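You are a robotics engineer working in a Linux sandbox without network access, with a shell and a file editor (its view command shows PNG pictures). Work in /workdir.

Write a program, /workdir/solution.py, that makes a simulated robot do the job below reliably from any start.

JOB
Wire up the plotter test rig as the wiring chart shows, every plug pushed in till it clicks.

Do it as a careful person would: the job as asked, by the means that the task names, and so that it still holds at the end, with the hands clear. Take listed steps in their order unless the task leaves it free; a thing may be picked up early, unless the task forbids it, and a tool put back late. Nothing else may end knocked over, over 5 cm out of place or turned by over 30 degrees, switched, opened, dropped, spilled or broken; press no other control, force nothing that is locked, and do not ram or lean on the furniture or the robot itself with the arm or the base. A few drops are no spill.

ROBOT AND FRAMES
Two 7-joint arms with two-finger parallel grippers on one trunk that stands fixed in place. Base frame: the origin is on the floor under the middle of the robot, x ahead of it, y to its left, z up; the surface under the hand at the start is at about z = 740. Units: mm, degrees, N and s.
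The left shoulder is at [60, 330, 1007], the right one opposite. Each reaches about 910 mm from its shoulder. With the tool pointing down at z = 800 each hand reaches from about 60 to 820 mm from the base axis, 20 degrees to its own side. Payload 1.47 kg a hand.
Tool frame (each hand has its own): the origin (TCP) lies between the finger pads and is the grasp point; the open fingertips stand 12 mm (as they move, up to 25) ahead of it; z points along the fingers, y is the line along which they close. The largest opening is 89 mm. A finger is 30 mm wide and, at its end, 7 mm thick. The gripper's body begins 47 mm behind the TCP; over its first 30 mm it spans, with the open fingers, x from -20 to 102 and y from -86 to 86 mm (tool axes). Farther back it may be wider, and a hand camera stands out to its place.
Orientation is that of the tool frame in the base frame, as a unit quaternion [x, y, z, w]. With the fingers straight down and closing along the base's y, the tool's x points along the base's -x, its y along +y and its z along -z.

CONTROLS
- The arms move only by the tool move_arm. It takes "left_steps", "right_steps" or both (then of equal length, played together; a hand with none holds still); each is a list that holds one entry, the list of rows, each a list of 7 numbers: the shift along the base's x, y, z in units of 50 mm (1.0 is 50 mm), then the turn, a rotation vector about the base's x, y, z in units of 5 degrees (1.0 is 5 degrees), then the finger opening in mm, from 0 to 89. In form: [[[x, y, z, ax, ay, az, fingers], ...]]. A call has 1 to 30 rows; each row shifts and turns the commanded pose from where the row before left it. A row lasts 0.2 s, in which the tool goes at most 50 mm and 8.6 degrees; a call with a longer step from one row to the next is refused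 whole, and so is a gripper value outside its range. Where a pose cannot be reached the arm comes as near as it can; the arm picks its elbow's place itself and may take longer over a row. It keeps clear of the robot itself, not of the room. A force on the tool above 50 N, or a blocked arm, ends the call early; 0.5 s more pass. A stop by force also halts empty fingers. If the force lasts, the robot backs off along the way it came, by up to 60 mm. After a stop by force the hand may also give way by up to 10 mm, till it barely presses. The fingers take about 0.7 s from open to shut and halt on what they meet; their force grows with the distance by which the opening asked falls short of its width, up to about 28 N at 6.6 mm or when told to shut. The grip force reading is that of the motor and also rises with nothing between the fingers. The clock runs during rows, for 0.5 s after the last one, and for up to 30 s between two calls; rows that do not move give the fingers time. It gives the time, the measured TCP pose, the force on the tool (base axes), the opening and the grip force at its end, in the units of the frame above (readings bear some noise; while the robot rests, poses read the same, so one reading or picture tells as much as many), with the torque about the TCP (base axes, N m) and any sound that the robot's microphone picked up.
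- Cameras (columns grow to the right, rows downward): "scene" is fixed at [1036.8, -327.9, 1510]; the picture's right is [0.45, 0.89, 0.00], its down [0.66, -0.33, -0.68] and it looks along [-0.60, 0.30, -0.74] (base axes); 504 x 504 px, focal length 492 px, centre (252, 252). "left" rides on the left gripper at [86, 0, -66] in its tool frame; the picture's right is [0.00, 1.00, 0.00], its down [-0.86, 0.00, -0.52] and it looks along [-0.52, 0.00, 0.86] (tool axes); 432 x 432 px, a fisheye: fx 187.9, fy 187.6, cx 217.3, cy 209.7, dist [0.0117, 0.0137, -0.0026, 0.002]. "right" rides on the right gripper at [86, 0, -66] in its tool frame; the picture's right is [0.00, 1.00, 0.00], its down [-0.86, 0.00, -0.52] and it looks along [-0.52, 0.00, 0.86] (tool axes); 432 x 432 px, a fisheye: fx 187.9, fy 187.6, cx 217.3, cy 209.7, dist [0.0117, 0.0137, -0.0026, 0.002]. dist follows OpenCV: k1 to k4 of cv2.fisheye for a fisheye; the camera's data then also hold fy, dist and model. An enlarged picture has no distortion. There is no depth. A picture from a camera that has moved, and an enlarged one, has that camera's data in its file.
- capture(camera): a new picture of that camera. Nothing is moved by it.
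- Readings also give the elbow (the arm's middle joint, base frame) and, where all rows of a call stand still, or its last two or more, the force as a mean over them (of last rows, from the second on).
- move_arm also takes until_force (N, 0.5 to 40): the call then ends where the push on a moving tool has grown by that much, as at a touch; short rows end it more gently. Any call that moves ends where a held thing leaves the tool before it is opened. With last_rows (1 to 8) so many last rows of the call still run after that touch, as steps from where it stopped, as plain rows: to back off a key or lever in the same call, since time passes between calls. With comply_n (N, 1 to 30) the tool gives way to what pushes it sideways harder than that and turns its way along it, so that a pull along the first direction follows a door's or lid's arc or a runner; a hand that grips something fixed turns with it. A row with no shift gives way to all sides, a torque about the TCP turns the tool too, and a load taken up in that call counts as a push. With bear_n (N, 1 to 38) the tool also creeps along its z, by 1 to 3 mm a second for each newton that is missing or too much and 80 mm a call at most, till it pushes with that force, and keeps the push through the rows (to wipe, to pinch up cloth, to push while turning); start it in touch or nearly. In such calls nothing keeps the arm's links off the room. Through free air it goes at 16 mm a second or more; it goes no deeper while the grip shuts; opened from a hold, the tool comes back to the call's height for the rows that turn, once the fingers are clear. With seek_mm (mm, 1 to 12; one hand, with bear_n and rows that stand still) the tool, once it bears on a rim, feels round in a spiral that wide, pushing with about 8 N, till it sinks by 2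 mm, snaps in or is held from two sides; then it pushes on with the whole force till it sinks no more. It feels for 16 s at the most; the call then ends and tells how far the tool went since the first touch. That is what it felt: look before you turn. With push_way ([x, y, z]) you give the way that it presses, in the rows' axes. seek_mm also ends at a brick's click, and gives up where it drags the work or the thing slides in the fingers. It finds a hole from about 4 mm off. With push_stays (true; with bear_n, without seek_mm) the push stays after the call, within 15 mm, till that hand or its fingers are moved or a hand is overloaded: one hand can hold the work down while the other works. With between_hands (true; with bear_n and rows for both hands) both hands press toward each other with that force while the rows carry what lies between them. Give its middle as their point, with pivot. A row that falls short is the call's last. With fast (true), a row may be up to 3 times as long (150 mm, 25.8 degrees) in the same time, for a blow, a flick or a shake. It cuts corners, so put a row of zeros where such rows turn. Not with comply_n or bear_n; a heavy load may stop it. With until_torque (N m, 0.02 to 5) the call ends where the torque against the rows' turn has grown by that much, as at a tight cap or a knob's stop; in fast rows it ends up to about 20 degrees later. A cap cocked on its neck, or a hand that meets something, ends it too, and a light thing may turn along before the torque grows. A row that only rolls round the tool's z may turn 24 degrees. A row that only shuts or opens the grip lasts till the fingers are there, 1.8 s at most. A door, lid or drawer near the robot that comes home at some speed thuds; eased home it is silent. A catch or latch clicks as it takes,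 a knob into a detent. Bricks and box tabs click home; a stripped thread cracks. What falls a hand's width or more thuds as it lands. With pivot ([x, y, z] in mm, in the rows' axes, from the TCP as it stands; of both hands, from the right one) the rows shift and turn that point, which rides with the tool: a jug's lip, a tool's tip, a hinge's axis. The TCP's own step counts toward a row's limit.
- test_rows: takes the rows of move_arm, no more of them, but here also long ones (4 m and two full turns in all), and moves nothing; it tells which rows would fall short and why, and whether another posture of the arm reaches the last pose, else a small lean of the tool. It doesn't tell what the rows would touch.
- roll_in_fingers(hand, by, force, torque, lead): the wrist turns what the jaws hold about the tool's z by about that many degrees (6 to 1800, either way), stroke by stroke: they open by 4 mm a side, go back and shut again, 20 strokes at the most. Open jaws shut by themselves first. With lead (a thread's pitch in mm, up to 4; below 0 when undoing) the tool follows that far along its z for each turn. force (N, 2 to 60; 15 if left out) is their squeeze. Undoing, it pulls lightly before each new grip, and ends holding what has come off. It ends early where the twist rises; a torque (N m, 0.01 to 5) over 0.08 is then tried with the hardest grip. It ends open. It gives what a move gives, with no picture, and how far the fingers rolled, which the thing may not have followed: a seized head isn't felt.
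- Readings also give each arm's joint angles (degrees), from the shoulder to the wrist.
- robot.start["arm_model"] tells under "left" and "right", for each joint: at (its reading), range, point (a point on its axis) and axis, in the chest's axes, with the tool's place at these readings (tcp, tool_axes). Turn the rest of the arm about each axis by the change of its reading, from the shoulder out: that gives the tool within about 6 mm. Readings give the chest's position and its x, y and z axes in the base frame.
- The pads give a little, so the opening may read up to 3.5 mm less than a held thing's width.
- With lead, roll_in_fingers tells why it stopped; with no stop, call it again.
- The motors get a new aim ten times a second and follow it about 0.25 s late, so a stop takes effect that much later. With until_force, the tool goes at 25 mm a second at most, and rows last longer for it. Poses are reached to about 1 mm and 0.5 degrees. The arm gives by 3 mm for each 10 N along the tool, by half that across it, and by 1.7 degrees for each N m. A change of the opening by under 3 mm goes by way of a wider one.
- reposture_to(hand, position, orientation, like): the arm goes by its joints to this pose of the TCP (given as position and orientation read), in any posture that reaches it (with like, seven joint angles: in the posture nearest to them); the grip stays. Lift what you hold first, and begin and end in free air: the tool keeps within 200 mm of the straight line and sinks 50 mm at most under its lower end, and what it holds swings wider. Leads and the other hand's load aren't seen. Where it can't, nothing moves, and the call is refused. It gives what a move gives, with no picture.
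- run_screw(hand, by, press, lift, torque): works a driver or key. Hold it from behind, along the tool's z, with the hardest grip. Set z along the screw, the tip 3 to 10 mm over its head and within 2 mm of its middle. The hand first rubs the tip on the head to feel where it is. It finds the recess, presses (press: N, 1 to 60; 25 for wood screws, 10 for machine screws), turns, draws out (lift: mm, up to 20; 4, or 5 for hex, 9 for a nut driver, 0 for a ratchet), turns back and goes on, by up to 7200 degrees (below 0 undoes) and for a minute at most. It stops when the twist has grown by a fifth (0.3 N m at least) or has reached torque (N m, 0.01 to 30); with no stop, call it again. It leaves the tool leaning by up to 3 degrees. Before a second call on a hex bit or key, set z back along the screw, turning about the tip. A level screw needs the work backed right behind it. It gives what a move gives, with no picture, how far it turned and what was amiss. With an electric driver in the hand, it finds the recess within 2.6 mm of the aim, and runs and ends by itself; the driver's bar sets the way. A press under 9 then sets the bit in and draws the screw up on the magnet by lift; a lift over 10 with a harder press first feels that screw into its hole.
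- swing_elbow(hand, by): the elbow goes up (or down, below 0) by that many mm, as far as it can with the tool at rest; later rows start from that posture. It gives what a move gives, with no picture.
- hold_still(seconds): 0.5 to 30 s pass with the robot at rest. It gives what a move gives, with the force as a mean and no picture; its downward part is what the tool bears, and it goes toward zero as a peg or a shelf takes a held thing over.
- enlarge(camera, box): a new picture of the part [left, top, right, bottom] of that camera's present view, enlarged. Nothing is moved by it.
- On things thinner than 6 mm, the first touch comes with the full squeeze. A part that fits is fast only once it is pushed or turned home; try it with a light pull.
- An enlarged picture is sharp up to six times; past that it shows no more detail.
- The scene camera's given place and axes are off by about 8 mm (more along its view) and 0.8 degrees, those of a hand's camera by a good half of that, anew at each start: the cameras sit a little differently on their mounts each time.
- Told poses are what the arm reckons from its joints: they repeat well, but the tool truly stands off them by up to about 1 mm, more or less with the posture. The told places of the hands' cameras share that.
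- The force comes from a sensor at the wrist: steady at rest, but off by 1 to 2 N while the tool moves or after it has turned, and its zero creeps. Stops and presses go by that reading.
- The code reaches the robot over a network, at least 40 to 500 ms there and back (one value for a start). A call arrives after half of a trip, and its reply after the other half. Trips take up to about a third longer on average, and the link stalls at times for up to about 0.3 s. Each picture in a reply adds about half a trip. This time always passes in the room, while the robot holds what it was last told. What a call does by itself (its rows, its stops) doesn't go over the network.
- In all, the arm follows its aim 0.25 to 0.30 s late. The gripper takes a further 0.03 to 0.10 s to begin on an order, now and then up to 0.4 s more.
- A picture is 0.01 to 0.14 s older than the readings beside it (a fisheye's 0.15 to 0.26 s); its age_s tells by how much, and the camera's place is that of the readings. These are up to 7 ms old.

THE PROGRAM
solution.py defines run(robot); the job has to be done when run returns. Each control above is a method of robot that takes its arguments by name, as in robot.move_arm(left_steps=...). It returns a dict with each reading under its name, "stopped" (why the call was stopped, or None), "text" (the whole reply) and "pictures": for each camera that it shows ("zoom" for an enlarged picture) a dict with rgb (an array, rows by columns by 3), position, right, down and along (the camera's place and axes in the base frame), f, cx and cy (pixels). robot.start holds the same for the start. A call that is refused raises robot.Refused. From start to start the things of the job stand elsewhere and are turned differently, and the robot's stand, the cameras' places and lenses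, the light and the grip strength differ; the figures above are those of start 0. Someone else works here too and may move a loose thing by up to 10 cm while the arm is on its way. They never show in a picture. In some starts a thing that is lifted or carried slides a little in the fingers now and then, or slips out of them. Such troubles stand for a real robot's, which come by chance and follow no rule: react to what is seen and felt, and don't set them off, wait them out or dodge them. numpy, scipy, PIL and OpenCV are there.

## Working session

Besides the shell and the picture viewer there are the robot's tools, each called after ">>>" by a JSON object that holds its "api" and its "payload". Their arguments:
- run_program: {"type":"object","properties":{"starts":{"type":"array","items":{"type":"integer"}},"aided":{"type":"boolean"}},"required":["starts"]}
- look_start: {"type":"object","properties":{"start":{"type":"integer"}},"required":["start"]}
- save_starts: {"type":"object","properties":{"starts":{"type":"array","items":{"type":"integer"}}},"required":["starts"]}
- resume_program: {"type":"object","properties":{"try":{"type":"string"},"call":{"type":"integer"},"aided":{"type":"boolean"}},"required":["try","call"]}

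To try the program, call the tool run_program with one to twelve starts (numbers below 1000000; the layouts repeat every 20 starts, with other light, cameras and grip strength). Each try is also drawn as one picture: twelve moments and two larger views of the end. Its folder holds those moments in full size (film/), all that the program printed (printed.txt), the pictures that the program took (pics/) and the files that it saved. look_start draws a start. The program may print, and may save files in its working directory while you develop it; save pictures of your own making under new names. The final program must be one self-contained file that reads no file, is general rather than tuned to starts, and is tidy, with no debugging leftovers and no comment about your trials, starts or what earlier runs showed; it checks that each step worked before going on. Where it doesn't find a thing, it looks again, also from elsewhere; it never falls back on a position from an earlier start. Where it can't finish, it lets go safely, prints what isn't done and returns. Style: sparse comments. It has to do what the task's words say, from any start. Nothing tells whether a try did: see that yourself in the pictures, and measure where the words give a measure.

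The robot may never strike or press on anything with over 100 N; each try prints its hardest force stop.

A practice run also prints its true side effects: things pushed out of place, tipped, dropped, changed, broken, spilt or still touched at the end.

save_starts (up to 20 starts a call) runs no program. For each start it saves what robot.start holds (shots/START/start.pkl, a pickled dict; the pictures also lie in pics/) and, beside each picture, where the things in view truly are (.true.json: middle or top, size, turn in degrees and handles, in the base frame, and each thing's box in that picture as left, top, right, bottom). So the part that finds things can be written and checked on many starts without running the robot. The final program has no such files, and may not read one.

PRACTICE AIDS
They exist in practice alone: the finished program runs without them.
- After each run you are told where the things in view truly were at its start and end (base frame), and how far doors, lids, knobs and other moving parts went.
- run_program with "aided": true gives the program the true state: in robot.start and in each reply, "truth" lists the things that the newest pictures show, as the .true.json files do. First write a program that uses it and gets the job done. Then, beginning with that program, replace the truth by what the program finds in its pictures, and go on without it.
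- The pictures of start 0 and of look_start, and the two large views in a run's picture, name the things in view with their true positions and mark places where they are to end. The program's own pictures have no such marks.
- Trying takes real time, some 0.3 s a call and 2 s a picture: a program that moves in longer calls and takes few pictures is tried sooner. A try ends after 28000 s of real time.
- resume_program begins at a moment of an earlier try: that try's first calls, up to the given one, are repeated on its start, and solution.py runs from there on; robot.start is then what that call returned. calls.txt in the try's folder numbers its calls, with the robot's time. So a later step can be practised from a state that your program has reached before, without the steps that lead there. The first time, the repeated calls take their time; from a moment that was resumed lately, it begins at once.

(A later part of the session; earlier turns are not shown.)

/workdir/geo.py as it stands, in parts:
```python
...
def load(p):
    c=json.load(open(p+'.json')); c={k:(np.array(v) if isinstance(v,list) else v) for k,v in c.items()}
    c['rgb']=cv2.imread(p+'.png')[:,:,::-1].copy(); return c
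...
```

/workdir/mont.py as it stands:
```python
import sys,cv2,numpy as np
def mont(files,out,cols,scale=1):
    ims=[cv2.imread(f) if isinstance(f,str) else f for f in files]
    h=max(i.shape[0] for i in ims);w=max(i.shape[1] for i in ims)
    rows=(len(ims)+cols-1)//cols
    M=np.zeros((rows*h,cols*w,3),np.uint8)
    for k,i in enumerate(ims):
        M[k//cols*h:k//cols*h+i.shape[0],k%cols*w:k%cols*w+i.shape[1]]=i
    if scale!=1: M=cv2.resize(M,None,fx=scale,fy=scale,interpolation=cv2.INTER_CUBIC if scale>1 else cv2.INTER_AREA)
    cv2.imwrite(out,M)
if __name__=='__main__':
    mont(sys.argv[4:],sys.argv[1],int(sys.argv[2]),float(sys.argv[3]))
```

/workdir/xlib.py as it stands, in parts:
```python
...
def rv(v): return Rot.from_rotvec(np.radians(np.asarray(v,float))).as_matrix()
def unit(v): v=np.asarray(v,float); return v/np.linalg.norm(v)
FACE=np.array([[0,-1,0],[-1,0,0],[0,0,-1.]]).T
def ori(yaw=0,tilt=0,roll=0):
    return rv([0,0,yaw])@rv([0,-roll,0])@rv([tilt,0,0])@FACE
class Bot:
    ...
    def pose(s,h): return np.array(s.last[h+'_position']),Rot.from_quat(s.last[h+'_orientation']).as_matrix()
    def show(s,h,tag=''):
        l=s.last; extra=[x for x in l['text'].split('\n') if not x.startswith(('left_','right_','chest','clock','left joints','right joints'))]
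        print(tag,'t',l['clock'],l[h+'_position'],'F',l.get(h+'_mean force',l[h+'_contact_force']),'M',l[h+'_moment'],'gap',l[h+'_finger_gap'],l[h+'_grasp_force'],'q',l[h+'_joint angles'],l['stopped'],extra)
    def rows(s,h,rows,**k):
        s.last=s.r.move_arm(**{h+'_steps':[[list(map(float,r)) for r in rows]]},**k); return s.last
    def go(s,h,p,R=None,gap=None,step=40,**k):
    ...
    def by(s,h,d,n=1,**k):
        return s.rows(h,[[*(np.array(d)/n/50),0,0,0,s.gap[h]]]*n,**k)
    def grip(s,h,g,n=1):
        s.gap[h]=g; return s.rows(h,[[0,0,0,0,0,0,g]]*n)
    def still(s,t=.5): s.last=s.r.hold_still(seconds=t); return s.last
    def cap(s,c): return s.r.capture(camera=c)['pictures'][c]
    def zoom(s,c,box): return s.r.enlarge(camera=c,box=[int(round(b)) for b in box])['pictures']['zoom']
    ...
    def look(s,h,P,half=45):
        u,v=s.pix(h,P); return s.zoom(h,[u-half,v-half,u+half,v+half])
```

>>> {"api": "resume_program", "payload": {"try": "004_start0", "call": 51}}

```text
start 0: the program ran to its end; ended at 88 s after 11 calls; force stops 0; side effects: rig yellow lead a is still touched; picture: runs/005_start0/film.png
truly, at the start (base frame, mm): yellow lead middle [631.0, -58.0, 743.0]; yellow plug middle [556.0, 48.0, 746.0], turned 20.0 degrees; yellow plug middle [618.0, 71.0, 746.0], turned 20.0 degrees; blue lead middle [438.0, -178.0, 742.0]; blue plug middle [396.0, -56.0, 746.0], turned 5.0 degrees; blue plug middle [462.0, -51.0, 746.0], turned 5.0 degrees; red lead middle [753.0, -175.0, 743.0]; red plug middle [729.0, -47.0, 746.0], turned -4.0 degrees; red plug middle [795.0, -52.0, 746.0], turned -4.0 degrees; green lead middle [424.0, -61.0, 744.0]; green plug middle [431.0, 69.0, 746.0], turned -22.0 degrees; green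 plug middle [492.0, 44.0, 746.0], turned -22.0 degrees; wiring chart middle [547.0, 295.0, 873.0], turned 1.0 degrees
truly, at the end (base frame, mm): yellow lead middle [605.0, -35.0, 751.0]; yellow plug middle [565.0, 101.0, 779.0], turned -1.0 degrees; yellow plug middle [618.0, 71.0, 746.0], turned 21.0 degrees; blue lead middle [438.0, -178.0, 742.0]; blue plug middle [396.0, -56.0, 746.0], turned 5.0 degrees; blue plug middle [462.0, -51.0, 746.0], turned 5.0 degrees; red lead middle [753.0, -175.0, 743.0]; red plug middle [729.0, -47.0, 746.0], turned -4.0 degrees; red plug middle [795.0, -52.0, 746.0], turned -4.0 degrees; green lead middle [424.0, -61.0, 744.0]; green plug middle [431.0, 69.0, 746.0], turned -22.0 degrees; green plug middle [492.0, 44.0, 746.0], turned -22.0 degrees; wiring chart middle [547.0, 295.0, 873.0], turned 1.0 degrees; summit slice middle [943.0, 32.0, 747.0], turned -180.0 degrees; contour slice middle [946.0, 109.0, 745.0], turned -180.0 degrees; contour slice middle [943.0, -34.0, 745.0], turned 180.0 degrees
 t 71.6 [562.0, 59.8, 801.9] F [0.0, -0.1, 0.2] M [0.0, -0.01, -0.02] gap 16.0 28.5 q [24.4, 30.8, 4.4, 103.6, -3.2, 45.6, -59.4] None []
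 t 72.7 [561.9, 74.4, 801.8] F [-0.1, -0.6, 0.2] M [0.07, -0.01, -0.02] gap 16.0 28.4 q [23.1, 29.9, 4.3, 105.0, -3.0, 45.7, -60.9] None []
 t 74.0 [562.1, 74.6, 801.5] F [0.18, -0.2, 0.25] M [-0.01, -0.01, -0.02] gap 16.0 27.7 q [23.2, 29.9, 4.2, 104.9, -3.0, 45.7, -60.9] None []
touch t 77.4 [561.9, 85.2, 801.8] F [0.6, -0.7, -0.1] M [-0.04, 0.06, 0.0] gap 16.0 28.0 q [22.1, 29.0, 4.3, 106.4, -2.8, 45.0, -62.2] stopped in row 14 (left hand): the force on the tool changed by as much as was asked; the commanded pose now lies on the row's line, as far along as the tool got ["stopped in row 14 (left hand): the force on the tool changed by as much as was asked; the commanded pose now lies on the row's line, as far along as the tool got"]
seek t 87.3 [564.2, 94.8, 798.1] F [0.83, -7.95, -0.17] M [0.01, 0.03, 0.07] gap 16.0 27.3 q [19.0, 27.7, 5.8, 110.1, -1.0, 40.0, -65.8] stopped in row 3 (left hand): it sank and bears again, or is held from two sides; the commanded pose is now the measured one ['the left tool went since the first touch: [2.4, 9.5, -3.9]', 'heard: snap', 'stopped in row 3 (left hand): it sank and bears again, or is held from two sides; the commanded pose is now the measured one']
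dict_keys(['stopped', 'text', 'clock', 'left_position', 'left_orientation', 'left_contact_force', 'left_mean force', 'left_moment', 'left_finger_gap', 'left_grasp_force', 'left_joint angles', 'left_elbow', 'right_position', 'right_orientation', 'right_contact_force', 'right_mean force', 'right_moment', 'right_finger_gap', 'right_grasp_force', 'right_joint angles', 'right_elbow', "left joints allow a turn about the tool's z of", 'the left tool went since the first touch', 'chest position', 'chest axes', 'heard', 'stopped in row 3 (left hand)', 'pictures'])
```

```bash
cd /workdir; python3 mont.py v/a.png 3 1 $(ls runs/005_start0/pics/*zoom.png | tail -5); cat runs/005_start0/calls.txt | tail -12
```

```text
51 69.5 s move_arm
52 70.8 s move_arm
53 71.6 s move_arm
54 71.8 s enlarge
55 72.7 s move_arm
56 72.8 s enlarge
57 74.0 s hold_still
58 77.4 s move_arm
59 77.5 s enlarge
60 87.3 s move_arm
61 87.4 s enlarge
62 87.6 s enlarge
```

View /workdir/v/a.png

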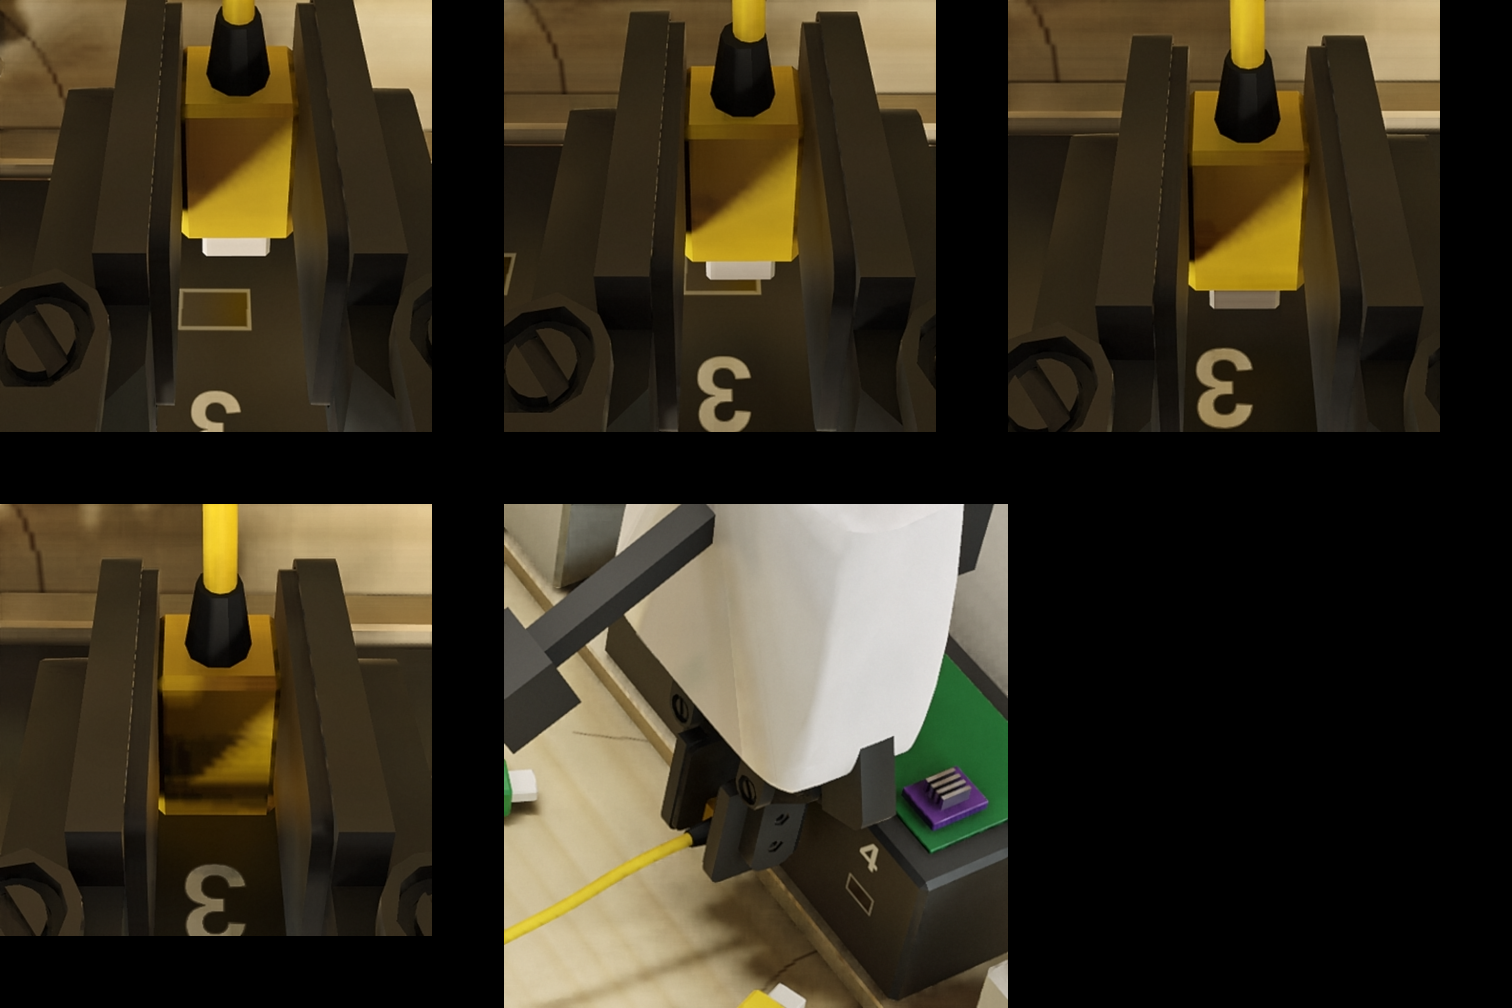

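```bash
cd /workdir; sed -i "s/extra=\[x for x in l\['text'\].split('\\\\n') if not x.startswith(('left_'/extra=[x for x in l['text'].split('\\\\n') if not x.startswith(('stopped','left_'/; s/l\['stopped'\],extra/(l['stopped'] or '')[:70],extra/" xlib.py; cat > e4.py <<'E'
def run(robot):
    b=Bot(robot); h='left'; b.gap[h]=0
    p0,R0=b.pose(h)
    for i in range(14):
        b.by(h,[0,-.7,0]); b.show(h,'pull')
    b.go(h,p0+[0,-20,0],ori(0,0)); b.look(h,[562,85,783],40)
    b.go(h,p0+[0,-12,0],ori(0,0)); b.go(h,p0+[0,-12,0],ori(0,0)); b.still()
    for i in range(22):
        b.by(h,[0,.7,0]); b.show(h,'push')
        if b.last['left_contact_force'][1]<-20: break
E
cat xlib.py e4.py > solution.py
```

```text
(no output)
```

>>> {"api": "resume_program", "payload": {"try": "005_start0", "call": 60}}

```text
start 0: the program ran to its end; ended at 122 s after 41 calls; force stops 0; side effects: rig yellow lead a is still touched; picture: runs/006_start0/film.png
truly, at the start (base frame, mm): yellow lead middle [631.0, -58.0, 743.0]; yellow plug middle [556.0, 48.0, 746.0], turned 20.0 degrees; yellow plug middle [618.0, 71.0, 746.0], turned 20.0 degrees; blue lead middle [438.0, -178.0, 742.0]; blue plug middle [396.0, -56.0, 746.0], turned 5.0 degrees; blue plug middle [462.0, -51.0, 746.0], turned 5.0 degrees; red lead middle [753.0, -175.0, 743.0]; red plug middle [729.0, -47.0, 746.0], turned -4.0 degrees; red plug middle [795.0, -52.0, 746.0], turned -4.0 degrees; green lead middle [424.0, -61.0, 744.0]; green plug middle [431.0, 69.0, 746.0], turned -22.0 degrees; green plug middle [492.0, 44.0, 746.0], turned -22.0 degrees; wiring chart middle [547.0, 295.0, 873.0], turned 1.0 degrees
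truly, at the end (base frame, mm): yellow lead middle [602.0, -38.0, 751.0]; yellow plug middle [565.0, 97.0, 778.0], turned -1.0 degrees; yellow plug middle [618.0, 71.0, 746.0], turned 19.0 degrees; blue lead middle [438.0, -178.0, 742.0]; blue plug middle [396.0, -56.0, 746.0], turned 5.0 degrees; blue plug middle [462.0, -51.0, 746.0], turned 5.0 degrees; red lead middle [753.0, -175.0, 743.0]; red plug middle [729.0, -47.0, 746.0], turned -4.0 degrees; red plug middle [795.0, -52.0, 746.0], turned -4.0 degrees; green lead middle [424.0, -61.0, 744.0]; green plug middle [431.0, 69.0, 746.0], turned -22.0 degrees; green plug middle [492.0, 44.0, 746.0], turned -22.0 degrees; wiring chart middle [547.0, 295.0, 873.0], turned 1.0 degrees; summit slice middle [943.0, 32.0, 747.0], turned -180.0 degrees; contour slice middle [946.0, 109.0, 745.0], turned -180.0 degrees; contour slice middle [943.0, -34.0, 745.0], turned 180.0 degrees
-1.6, -2.7] M [-0.06, 0.01, 0.02] gap 16.0 28.2 q [21.5, 29.9, 4.8, 105.8, -3.4, 44.6, -62.0]  []
push t 108.2 [564.8, 86.3, 797.2] F [0.5, -1.8, -3.1] M [-0.15, 0.0, 0.0] gap 16.0 28.0 q [21.4, 29.7, 4.8, 106.1, -3.4, 44.4, -62.1]  []
push t 109.0 [564.5, 86.8, 797.2] F [0.9, -2.6, -3.3] M [-0.16, -0.01, -0.02] gap 16.0 27.9 q [21.4, 29.7, 4.8, 106.3, -3.4, 44.4, -62.2]  []
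push t 109.8 [564.5, 86.8, 797.3] F [0.8, -2.8, -3.7] M [-0.13, -0.03, -0.02] gap 16.0 27.7 q [21.3, 29.7, 4.8, 106.3, -3.4, 44.3, -62.2]  []
push t 110.7 [564.3, 87.1, 797.2] F [1.1, -4.0, -3.9] M [-0.17, 0.01, -0.01] gap 16.0 27.9 q [21.2, 29.6, 4.9, 106.4, -3.3, 44.3, -62.3]  []
push t 111.5 [564.3, 87.1, 797.2] F [1.0, -3.9, -3.7] M [-0.18, -0.01, -0.01] gap 16.0 27.4 q [21.2, 29.6, 4.9, 106.4, -3.3, 44.3, -62.3]  []
push t 112.4 [564.5, 87.5, 797.2] F [1.0, -4.9, -3.8] M [-0.2, 0.0, -0.02] gap 16.0 27.9 q [21.1, 29.6, 4.9, 106.4, -3.2, 44.2, -62.5]  []
push t 113.2 [564.5, 87.5, 797.2] F [0.7, -5.0, -4.0] M [-0.24, -0.01, -0.01] gap 16.0 27.9 q [21.1, 29.6, 5.0, 106.4, -3.2, 44.2, -62.5]  []
push t 114.0 [564.5, 88.5, 797.5] F [1.9, -6.1, -4.4] M [-0.22, -0.01, -0.04] gap 16.0 28.2 q [21.0, 29.4, 5.0, 106.6, -3.2, 44.0, -62.8]  []
push t 114.9 [564.5, 88.6, 797.5] F [2.1, -6.4, -4.2] M [-0.16, 0.03, -0.04] gap 16.0 27.3 q [21.0, 29.4, 5.0, 106.6, -3.2, 44.0, -62.7]  []
push t 115.7 [564.4, 88.8, 797.5] F [2.2, -6.6, -4.6] M [-0.26, 0.0, -0.04] gap 16.0 27.4 q [20.9, 29.4, 5.0, 106.8, -3.1, 43.9, -62.9]  []
push t 116.5 [564.5, 89.0, 797.5] F [1.0, -7.5, -3.3] M [-0.18, 0.01, -0.01] gap 16.0 27.8 q [20.9, 29.4, 5.0, 106.7, -3.1, 43.9, -62.9]  []
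push t 117.4 [564.5, 89.0, 797.5] F [1.0, -7.3, -3.1] M [-0.21, 0.01, -0.01] gap 16.0 27.9 q [20.9, 29.4, 5.0, 106.7, -3.1, 43.9, -62.9]  []
push t 118.2 [564.2, 89.5, 797.5] F [3.0, -8.9, -5.4] M [-0.32, -0.02, -0.06] gap 16.0 27.9 q [20.7, 29.2, 5.1, 107.0, -3.0, 43.6, -63.3]  []
push t 119.0 [564.2, 89.6, 797.5] F [2.9, -8.8, -5.3] M [-0.31, -0.02, -0.06] gap 16.0 27.9 q [20.7, 29.2, 5.1, 107.0, -3.0, 43.7, -63.3]  []
push t 119.9 [564.2, 89.8, 797.5] F [2.3, -10.1, -4.3] M [-0.26, 0.02, -0.04] gap 16.0 28.3 q [20.6, 29.2, 5.2, 107.1, -3.0, 43.6, -63.3]  []
push t 120.7 [564.2, 89.9, 797.5] F [1.9, -10.1, -4.0] M [-0.23, -0.01, -0.04] gap 16.0 28.1 q [20.6, 29.2, 5.2, 107.1, -3.0, 43.6, -63.3]  []
push t 121.5 [564.2, 89.9, 797.5] F [2.2, -10.3, -4.0] M [-0.26, 0.02, -0.04] gap 16.0 28.2 q [20.6, 29.2, 5.2, 107.1, -3.0, 43.6, -63.4]  []
```

```bash
cd /workdir; sed 's/ q \[[^]]*\]//' runs/006_start0/printed.txt | head -20
```

```text
pull t 88.1 [564.0, 94.9, 798.2] F [0.1, -1.2, 0.0] M [0.06, -0.02, 0.07] gap 16.0 28.5  []
pull t 89.1 [563.9, 94.9, 798.1] F [1.0, 1.4, 0.1] M [0.06, -0.01, 0.03] gap 16.0 28.1  []
pull t 89.9 [564.0, 94.8, 798.1] F [-0.3, 2.8, 1.4] M [0.13, 0.03, 0.05] gap 16.0 27.8  []
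pull t 90.8 [564.0, 94.8, 798.1] F [-0.2, 3.7, 1.2] M [0.16, -0.02, 0.03] gap 16.0 28.0  []
pull t 91.6 [564.0, 94.8, 798.0] F [0.4, 4.6, 1.2] M [0.18, -0.01, 0.02] gap 16.0 27.5  []
pull t 92.4 [564.1, 94.7, 798.0] F [-1.2, 5.9, 2.3] M [0.15, 0.06, 0.04] gap 16.0 28.0  []
pull t 93.3 [564.1, 94.7, 798.0] F [-0.7, 6.8, 2.3] M [0.18, 0.06, 0.03] gap 16.0 27.8  []
pull t 94.1 [564.1, 94.7, 797.9] F [-0.3, 7.7, 1.9] M [0.21, 0.04, 0.02] gap 16.0 28.4  []
pull t 95.0 [564.1, 94.7, 797.9] F [-0.3, 7.7, 2.2] M [0.21, 0.03, 0.02] gap 16.0 27.7  []
pull t 95.8 [564.5, 93.6, 798.1] F [-0.6, 8.0, 2.5] M [0.26, 0.08, 0.03] gap 16.0 27.4  []
pull t 96.6 [564.5, 93.4, 798.1] F [-1.1, 8.0, 2.5] M [0.24, 0.01, 0.04] gap 16.0 27.8  []
pull t 97.5 [564.4, 92.3, 798.0] F [-1.2, 8.0, 2.8] M [0.31, 0.06, 0.04] gap 16.0 28.2  []
pull t 98.3 [564.3, 92.0, 798.0] F [0.2, 8.8, 2.0] M [0.18, 0.02, 0.01] gap 16.0 28.2  []
pull t 99.1 [564.4, 88.5, 798.3] F [0.3, 1.5, 0.9] M [0.06, 0.01, 0.02] gap 16.0 27.8  []
push t 104.0 [564.4, 84.2, 797.8] F [0.1, -0.2, -0.2] M [0.03, 0.01, 0.01] gap 16.0 27.6  []
push t 104.8 [564.5, 84.0, 797.9] F [0.6, 0.1, -0.2] M [-0.01, 0.1, 0.01] gap 16.0 28.6  []
push t 105.7 [564.8, 84.9, 797.2] F [1.5, -0.3, -5.1] M [-0.21, -0.02, -0.03] gap 16.0 28.0  []
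push t 106.5 [564.8, 85.0, 797.0] F [-0.2, -0.1, -1.9] M [-0.06, 0.01, 0.02] gap 16.0 28.3  []
push t 107.3 [565.0, 85.6, 797.2] F [-0.3, -1.6, -2.7] M [-0.06, 0.01, 0.02] gap 16.0 28.2  []
push t 108.2 [564.8, 86.3, 797.2] F [0.5, -1.8, -3.1] M [-0.15, 0.0, 0.0] gap 16.0 28.0  []
```

```bash
cd /workdir; cat > e5.py <<'E'
def run(robot):
    b=Bot(robot); h='left'
    p0,R0=b.pose(h); c=p0+[0,0,-19]
    for roll in (39,45,30):
        b.grip(h,30); b.by(h,[0,-5,25],2)
        R=ori(-1,0,roll); z=R[:,2]
        b.go(h,c-z*50+[0,-3,0],R,gap=34); b.go(h,c-z*15+[0,-3,0],R); b.go(h,c-z*15+[0,-3,0],R); b.still(); b.show(h,'at')
        b.grip(h,0); b.still(); b.show(h,'shut'); b.look(h,c,40)
        p1,_=b.pose(h)
        b.by(h,[0,-30,0],10); b.show(h,'out'); b.look(h,c+[0,-25,0],40)
        for i in range(3):
            b.still(20); b.show(h,'wait')
        b.by(h,[0,-60,60],3); b.by(h,[80,0,0],3);  b.by(h,[-80,0,0],3); b.by(h,[0,60,-60],3); b.show(h,'moved')
        b.look(h,c+[0,-25,0],40)
        b.go(h,p1+[0,-14,0],R); b.go(h,p1+[0,-14,0],R)
        b.rows(h,[[0]*7]*3,bear_n=15,seek_mm=4,push_way=[0,1,0]); b.show(h,'seek'); b.look(h,c,40)
        if 'heard' not in b.last: break
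E
cat xlib.py e5.py > solution.py
```

```text
(no output)
```

>>> {"api": "resume_program", "payload": {"try": "005_start0", "call": 60}}

```text
start 0: the program ran to its end; ended at 341 s after 69 calls; force stops 0; side effects: rig yellow lead a is still touched; picture: runs/007_start0/film.png
truly, at the start (base frame, mm): yellow lead middle [631.0, -58.0, 743.0]; yellow plug middle [556.0, 48.0, 746.0], turned 20.0 degrees; yellow plug middle [618.0, 71.0, 746.0], turned 20.0 degrees; blue lead middle [438.0, -178.0, 742.0]; blue plug middle [396.0, -56.0, 746.0], turned 5.0 degrees; blue plug middle [462.0, -51.0, 746.0], turned 5.0 degrees; red lead middle [753.0, -175.0, 743.0]; red plug middle [729.0, -47.0, 746.0], turned -4.0 degrees; red plug middle [795.0, -52.0, 746.0], turned -4.0 degrees; green lead middle [424.0, -61.0, 744.0]; green plug middle [431.0, 69.0, 746.0], turned -22.0 degrees; green plug middle [492.0, 44.0, 746.0], turned -22.0 degrees; wiring chart middle [547.0, 295.0, 873.0], turned 1.0 degrees
truly, at the end (base frame, mm): yellow lead middle [588.0, -38.0, 750.0]; yellow plug middle [565.0, 101.0, 778.0], turned -1.0 degrees; yellow plug middle [618.0, 70.0, 746.0], turned 4.0 degrees; blue lead middle [438.0, -178.0, 742.0]; blue plug middle [396.0, -56.0, 746.0], turned 5.0 degrees; blue plug middle [462.0, -51.0, 746.0], turned 5.0 degrees; red lead middle [753.0, -175.0, 743.0]; red plug middle [729.0, -47.0, 746.0], turned -4.0 degrees; red plug middle [795.0, -52.0, 746.0], turned -4.0 degrees; green lead middle [424.0, -61.0, 744.0]; green plug middle [431.0, 69.0, 746.0], turned -22.0 degrees; green plug middle [492.0, 44.0, 746.0], turned -22.0 degrees; wiring chart middle [547.0, 295.0, 873.0], turned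 1.0 degrees; summit slice middle [943.0, 32.0, 747.0], turned -180.0 degrees; contour slice middle [946.0, 109.0, 745.0], turned -180.0 degrees; contour slice middle [943.0, -34.0, 745.0], turned 180.0 degrees
3, -74.9, 132.9, -52.4, -30.7, 17.9]  []
shut t 180.9 [552.6, 91.7, 789.9] F [-0.44, -0.63, -0.15] M [0.04, 0.09, 0.1] gap 20.4 27.7 q [92.7, 61.3, -74.8, 132.9, -52.4, -30.7, 18.0]  []
out t 183.7 [552.9, 62.3, 790.1] F [1.0, -0.9, 0.0] M [0.12, 0.13, 0.12] gap 20.4 27.8 q [93.0, 57.3, -71.7, 129.4, -54.8, -23.8, 19.9]  ['heard: pop']
wait t 204.5 [552.9, 62.0, 790.2] F [0.86, -0.62, -0.2] M [0.09, 0.11, 0.1] gap 20.4 27.8 q [93.0, 57.2, -71.7, 129.4, -54.8, -23.8, 19.9]  []
wait t 225.1 [552.9, 62.0, 790.2] F [0.86, -0.79, -0.13] M [0.11, 0.11, 0.1] gap 20.4 27.8 q [93.0, 57.2, -71.7, 129.4, -54.8, -23.8, 19.9]  []
wait t 245.8 [552.9, 62.0, 790.2] F [0.95, -0.77, -0.11] M [0.12, 0.15, 0.11] gap 19.9 27.7 q [93.0, 57.2, -71.7, 129.4, -54.8, -23.8, 19.9]  []
moved t 250.9 [553.0, 61.4, 791.0] F [0.8, -1.0, -0.2] M [0.13, 0.09, 0.15] gap 19.9 27.8 q [93.4, 59.0, -73.1, 128.5, -57.9, -25.1, 24.0]  []
seek t 256.6 [552.5, 92.7, 790.0] F [0.98, -8.37, -0.22] M [0.1, 0.14, 0.15] gap 19.9 28.0 q [92.9, 62.9, -76.0, 132.3, -54.4, -32.2, 21.9] stopped in row 3 (left hand): it sank and bears again, or is held from ['the left tool went since the first touch: [0.2, 6.4, 0.4]', 'heard: snap']
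at t 263.1 [556.6, 91.4, 792.6] F [0.65, -0.71, -0.22] M [0.09, 0.05, 0.07] gap 33.6 0.1 q [49.7, 24.6, -27.2, 128.9, -50.3, 2.3, -13.9]  []
shut t 265.2 [556.3, 91.6, 792.2] F [-0.83, -0.11, -0.18] M [0.1, 0.13, 0.12] gap 20.4 27.9 q [49.6, 24.6, -27.2, 128.9, -50.2, 2.4, -13.9]  []
out t 268.1 [556.4, 62.1, 792.3] F [0.7, -0.6, -0.3] M [0.09, 0.09, 0.07] gap 20.4 28.1 q [50.6, 26.0, -24.5, 125.9, -48.0, 5.2, -13.3]  ['heard: pop']
wait t 288.9 [556.3, 62.0, 792.3] F [0.6, -0.71, -0.09] M [0.07, 0.09, 0.05] gap 20.4 28.1 q [50.6, 26.0, -24.5, 125.8, -48.0, 5.3, -13.3]  []
wait t 309.5 [556.3, 62.0, 792.3] F [0.59, -0.78, -0.31] M [0.09, 0.03, 0.07] gap 20.4 28.1 q [50.6, 26.0, -24.5, 125.8, -48.0, 5.3, -13.3]  []
wait t 330.1 [556.3, 62.0, 792.3] F [0.6, -0.93, -0.27] M [0.16, 0.07, 0.11] gap 19.9 27.9 q [50.6, 26.0, -24.5, 125.8, -48.0, 5.3, -13.3]  []
moved t 335.2 [556.4, 62.0, 792.5] F [0.4, -0.8, -0.2] M [0.12, 0.06, 0.08] gap 19.9 27.2 q [49.2, 25.8, -23.1, 125.6, -49.6, 5.8, -12.1]  []
seek t 340.7 [555.6, 93.0, 793.3] F [0.54, -7.07, -1.29] M [0.18, 0.09, 0.14] gap 19.9 27.9 q [47.5, 24.4, -26.5, 129.4, -53.5, -0.5, -12.3] stopped in row 3 (left hand): it sank and bears again, or is held from ['the left tool went since the first touch: [-0.4, 6.8, 0.6]', 'heard: snap']
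```

```bash
cd /workdir; cut -c1-200 runs/007_start0/printed.txt | head -10; python3 mont.py v/a.png 4 1 $(ls runs/007_start0/pics/*zoom.png | tail -12)
```

```text
at t 94.0 [555.0, 91.7, 790.8] F [0.54, -0.48, 0.06] M [0.08, 0.11, 0.07] gap 33.9 0.1 q [83.2, 46.5, -66.7, 127.0, -70.8, -19.9, 23.4]  []
shut t 96.3 [554.9, 91.8, 790.5] F [-0.8, -0.27, 0.03] M [0.04, 0.18, 0.11] gap 20.7 27.6 q [83.2, 46.5, -66.6, 127.0, -70.8, -19.8, 23.4]  []
out t 99.2 [554.8, 61.9, 790.5] F [0.7, -0.6, 0.0] M [0.09, 0.11, 0.08] gap 20.4 28.0 q [77.5, 38.7, -55.5, 123.9, -74.2, -8.7, 23.7]  ['heard: pop']
wait t 120.0 [554.8, 62.1, 790.4] F [0.61, -0.54, -0.11] M [0.11, 0.07, 0.1] gap 20.4 27.7 q [77.5, 38.7, -55.5, 123.9, -74.2, -8.7, 23.7]  []
wait t 140.6 [554.8, 62.1, 790.4] F [0.65, -0.71, -0.22] M [0.09, 0.12, 0.08] gap 20.4 28.3 q [77.5, 38.7, -55.5, 123.9, -74.2, -8.7, 23.7]  []
wait t 161.2 [554.8, 62.1, 790.4] F [0.84, -0.61, -0.1] M [0.09, 0.09, 0.08] gap 20.4 27.9 q [77.5, 38.7, -55.5, 123.9, -74.2, -8.7, 23.7]  []
moved t 166.3 [553.9, 62.7, 789.7] F [0.7, 0.0, -1.1] M [0.04, 0.06, 0.03] gap 20.4 27.6 q [75.9, 37.9, -54.1, 122.6, -80.9, -8.0, 29.7]  []
seek t 172.1 [553.9, 92.1, 790.8] F [1.05, -7.26, 0.74] M [0.13, 0.12, 0.09] gap 20.4 28.2 q [85.8, 51.9, -70.7, 128.8, -64.8, -27.1, 21.0] stopped in row 3 (left hand): it sank and bears again, or is
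at t 178.5 [552.9, 91.7, 790.2] F [0.79, -0.69, -0.16] M [0.07, 0.07, 0.07] gap 33.9 0.0 q [92.7, 61.3, -74.9, 132.9, -52.4, -30.7, 17.9]  []
shut t 180.9 [552.6, 91.7, 789.9] F [-0.44, -0.63, -0.15] M [0.04, 0.09, 0.1] gap 20.4 27.7 q [92.7, 61.3, -74.8, 132.9, -52.4, -30.7, 18.0]  []
```

View /workdir/v/a.png

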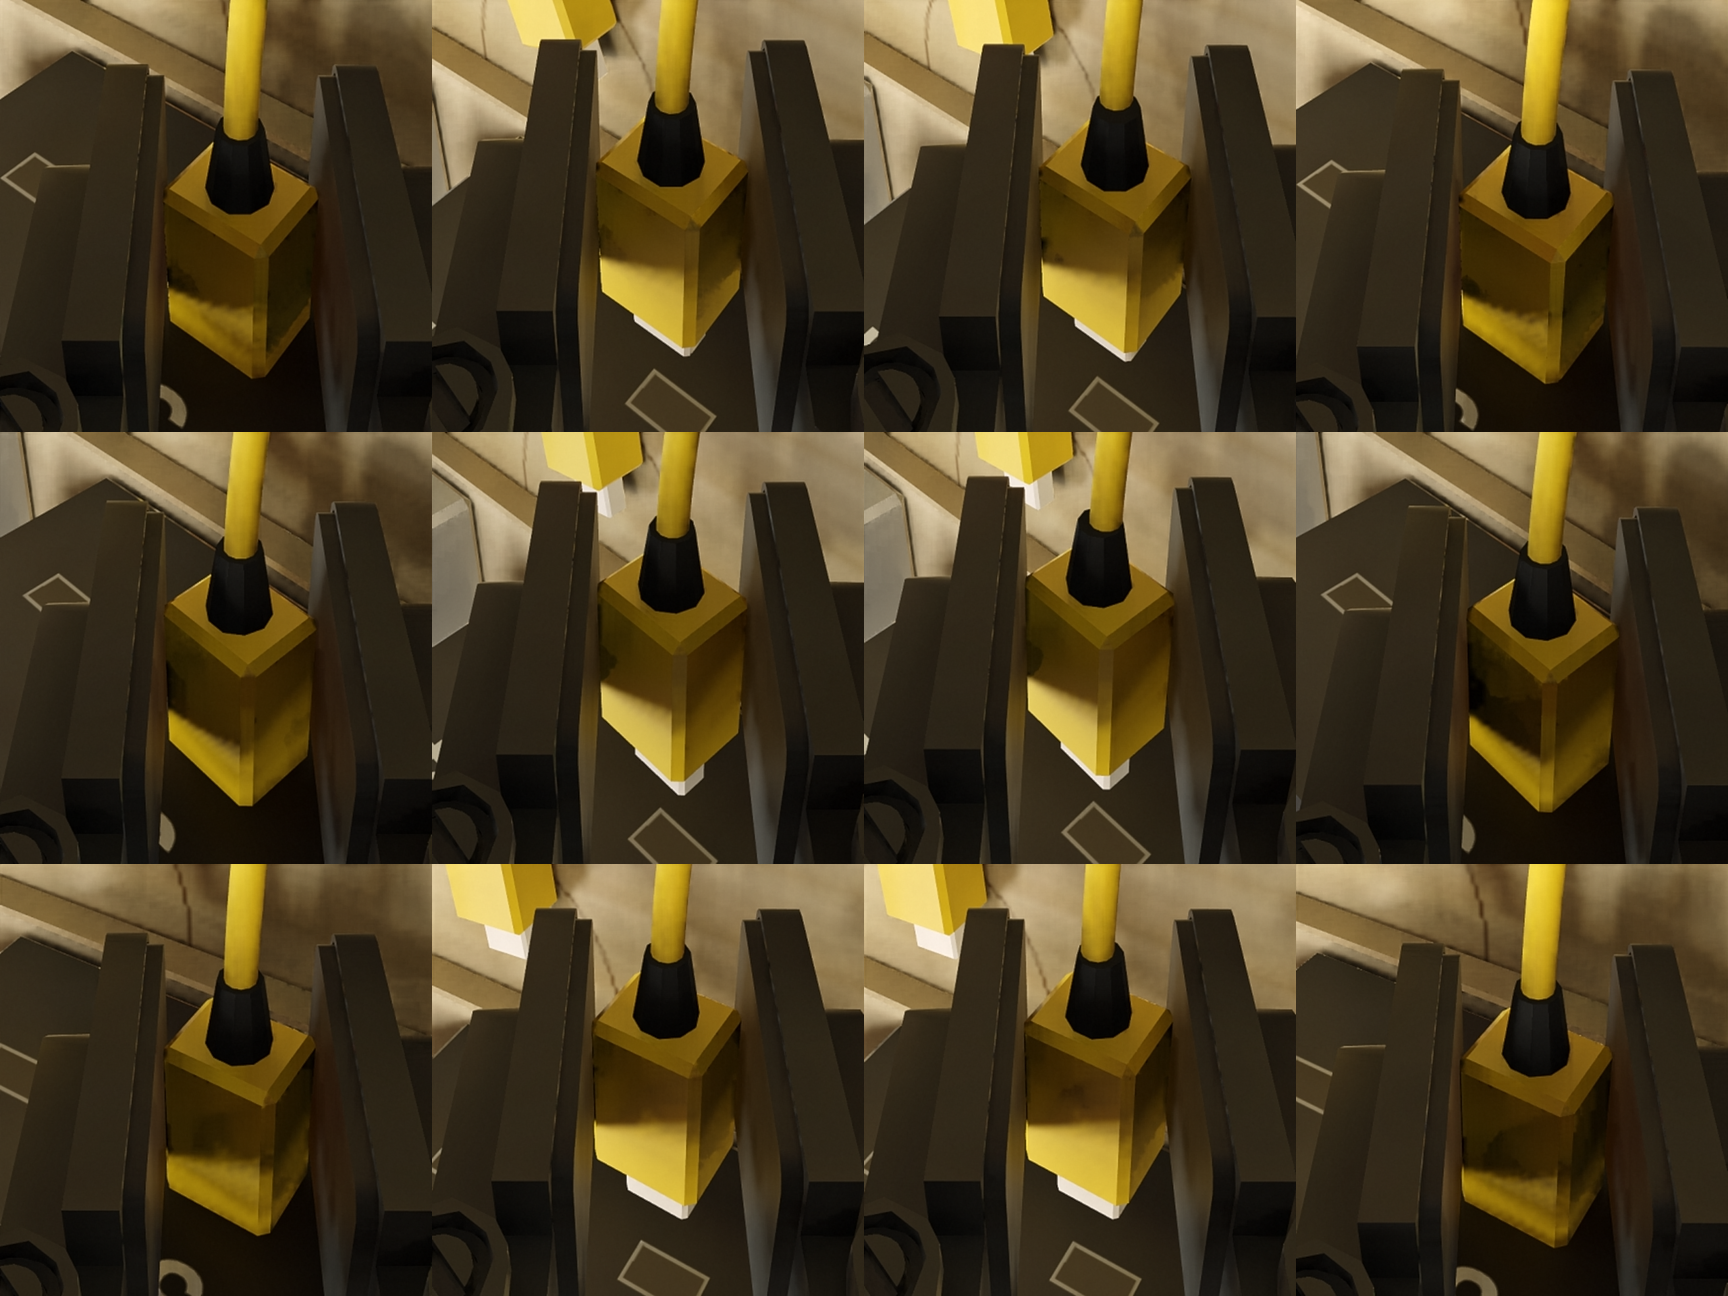

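```bash
cd /workdir; cat > reach.py <<'E'
import numpy as np,json
from xlib import *
def need(S,P,R,d=17):
    z=R[:,2]; v=P-S-(247+d)*z; a=v@z; p=np.linalg.norm(v-a*z)
    return np.hypot(a,p-76)
S=np.array([60,330,1007.])
for s in range(20):
    th=[t for c in ['scene','left','right'] for t in json.load(open(f'shots/{s}/pics/000_{c}.true.json'))['things'] if 'wiring' in t['name']][0]['centre']
    out=[]
    for dx in (232,143,57):
        P=np.array([th[0]+dx,th[1]-180-40,779.])
        out.append([int(need(S,P,ori(0,0,r))) for r in (0,25,32,39,45)])
    print(s,th[:2],out)
E
python3 reach.py; ls runs/007_start0/film;  python3 mont.py v/a.png 4 0.9 runs/007_start0/film/*.png
```

```text
0 [547.0, 295.0] [[687, 589, 567, 550, 538], [604, 507, 487, 470, 459], [526, 431, 411, 395, 385]]
1 [475.0, 296.0] [[620, 522, 501, 484, 473], [538, 443, 423, 407, 396], [461, 369, 350, 336, 326]]
2 [506.0, 297.0] [[648, 550, 529, 512, 501], [566, 470, 449, 433, 422], [488, 395, 375, 360, 350]]
3 [528.0, 290.0] [[671, 573, 552, 535, 523], [589, 492, 472, 455, 445], [511, 417, 398, 382, 372]]
4 [530.0, 245.0] [[690, 594, 573, 556, 545], [609, 516, 496, 479, 469], [534, 444, 425, 409, 399]]
5 [636.0, 289.0] [[773, 674, 652, 634, 622], [689, 591, 570, 552, 541], [609, 513, 492, 475, 464]]
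6 [559.0, 288.0] [[701, 602, 581, 564, 552], [618, 521, 500, 484, 473], [539, 445, 425, 409, 399]]
7 [611.0, 296.0] [[748, 648, 626, 608, 597], [663, 565, 544, 527, 515], [584, 487, 466, 450, 439]]
8 [613.0, 291.0] [[751, 651, 630, 612, 600], [667, 569, 548, 531, 519], [587, 491, 471, 454, 443]]
9 [593.0, 393.0] [[705, 603, 580, 563, 551], [619, 516, 495, 477, 466], [535, 434, 413, 396, 386]]
10 [559.0, 292.0] [[700, 601, 579, 562, 550], [616, 519, 499, 482, 471], [538, 443, 423, 407, 397]]
11 [537.0, 240.0] [[698, 602, 582, 565, 553], [618, 524, 504, 488, 477], [542, 452, 433, 418, 408]]
12 [566.0, 287.0] [[708, 609, 588, 570, 559], [625, 528, 507, 490, 479], [546, 452, 431, 415, 405]]
13 [595.0, 292.0] [[734, 634, 613, 595, 583], [650, 552, 531, 514, 503], [570, 475, 454, 438, 427]]
14 [546.0, 291.0] [[688, 589, 568, 551, 539], [605, 508, 487, 471, 460], [526, 432, 412, 396, 386]]
15 [468.0, 302.0] [[611, 513, 492, 476, 465], [529, 434, 414, 398, 387], [452, 360, 341, 327, 317]]
16 [604.0, 291.0] [[742, 643, 621, 604, 592], [659, 561, 540, 522, 511], [579, 483, 463, 446, 435]]
17 [536.0, 235.0] [[699, 604, 583, 566, 555], [619, 526, 506, 490, 479], [544, 454, 435, 420, 410]]
18 [585.0, 286.0] [[726, 627, 606, 588, 576], [643, 545, 525, 508, 496], [564, 469, 448, 432, 422]]
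19 [545.0, 292.0] [[686, 588, 567, 549, 538], [604, 507, 486, 469, 458], [525, 431, 411, 395, 385]]
00_78s.png
01_87s.png
02_99s.png
03_120s.png
04_161s.png
05_172s.png
06_205s.png
07_225s.png
08_259s.png
09_289s.png
10_330s.png
11_341s.png
```

View /workdir/v/a.png

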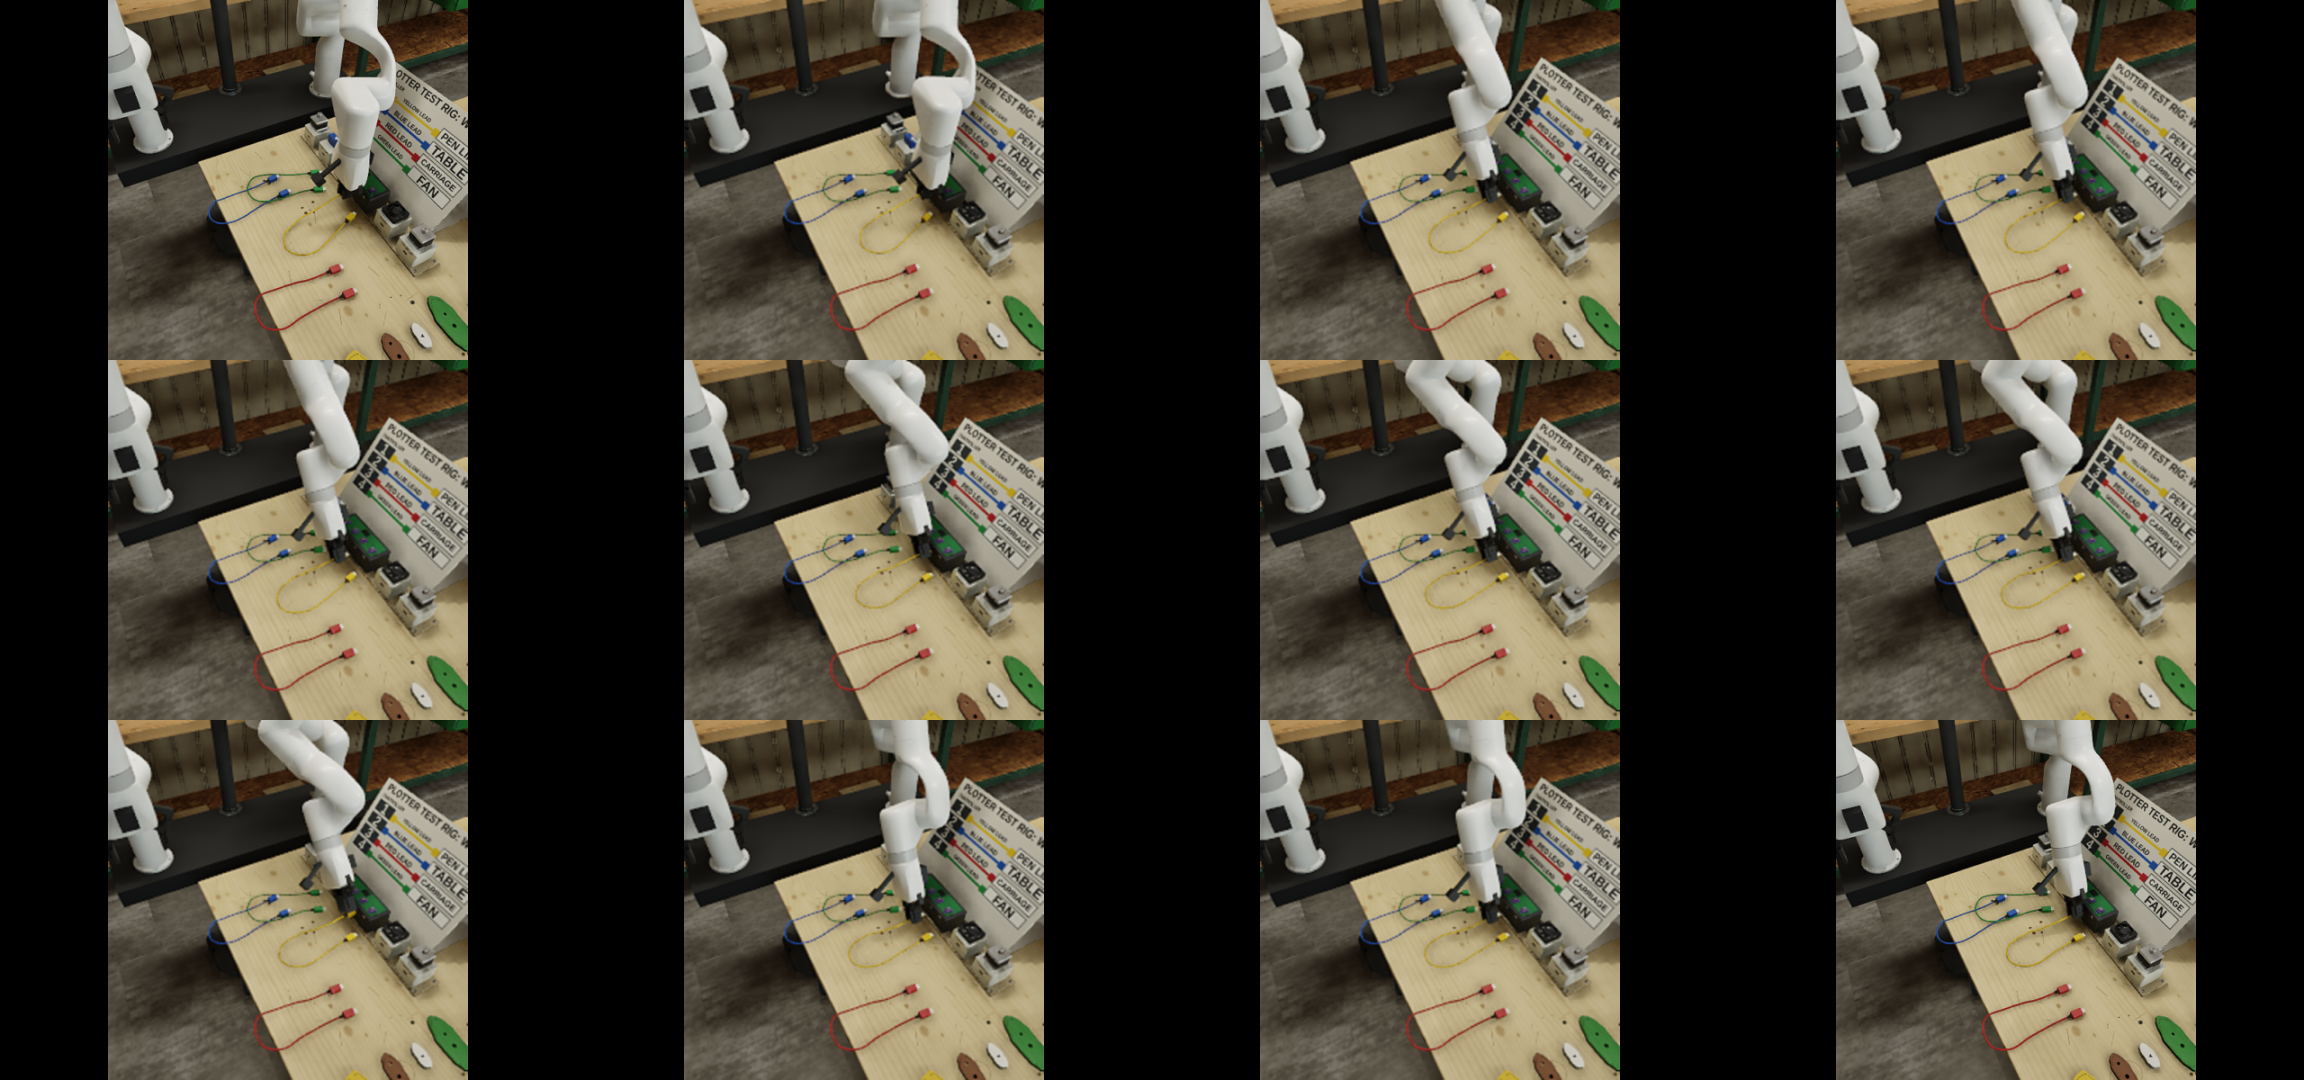

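```bash
cd /workdir; cat > e6.py <<'E'
def spix(robot,P):
    c=robot.start['pictures']['scene']; d=np.asarray(P)-c['position']
    return np.array([c['cx'],c['cy']])+c['f']*np.array([d@c['right'],d@c['down']])/(d@c['along'])
def run(robot):
    b=Bot(robot); h='left'
    b.go('right',[350,-380,1050])
    c=robot.start['pictures']['scene']
    P=np.array([560,-40,1000.]); b.go(h,P,ori(0,0),gap=20)
    v=unit(c['position']-P); az=np.degrees(np.arctan2(v[1],v[0])); el=np.degrees(np.arcsin(v[2]))
    print(az,el)
    for R in (rv([0,0,az])@rv([0,-el,0])@rv([0,0,-90])@FACE, rv([0,0,az])@rv([0,-el,0])@FACE):
        b.go(h,P,R); b.still(); b.show(h); print(b.pose(h))
        u,w=spix(robot,P-R[:,2]*50); b.zoom('scene',[u-75,w-75,u+75,w+75])
    b.go(h,[560,-40,900],ori(0,0))
    c=np.array([729,-47,746.5]); yaw=-4; ax=rv([0,0,yaw])@[0,1,0]
    for roll in (25,15):
        R=ori(yaw,0,roll); z=R[:,2]; cl=-R[:,1]; r=np.radians(roll)
        tip=c-ax*5+rv([0,0,yaw])@[-8,0,0]; tip[2]=740.7+7*np.sin(r)
        g=16*np.cos(r)+(13-7*np.sin(r))*np.sin(r)
        T=tip+cl*g/2-z*25
        b.go(h,T+[0,0,40],R,gap=28); b.go(h,T+[0,0,8],R); b.go(h,T+[0,0,1.5],R); b.show(h,'at')
        b.rows(h,[[0,0,-.01,0,0,0,25],[0,0,-.01,0,0,0,22],[0,0,-.01,0,0,0,0],[0]*7]); b.gap[h]=0; b.still(); b.show(h,'shut'); b.look(h,c,40)
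        b.by(h,[0,0,30],2); b.show(h,'up'); b.look(h,c+[0,0,30],40); b.still(20); b.show(h); b.look(h,c+[0,0,30],40)
        if roll==25: b.by(h,[0,0,-29],2); b.grip(h,30); b.by(h,[0,0,40],2)
    b.go(h,[700,-20,830],ori(0,0,15)); b.go(h,[500,20,830],ori(0,0)); b.cap('scene'); b.go(h,[310,60,830],ori(0,0)); b.go(h,[310,85,798],ori(0,0)); b.show(h); b.cap('scene'); b.zoom('scene',[140,200,420,480])
E
cat xlib.py e6.py > solution.py
```

```text
(no output)
```

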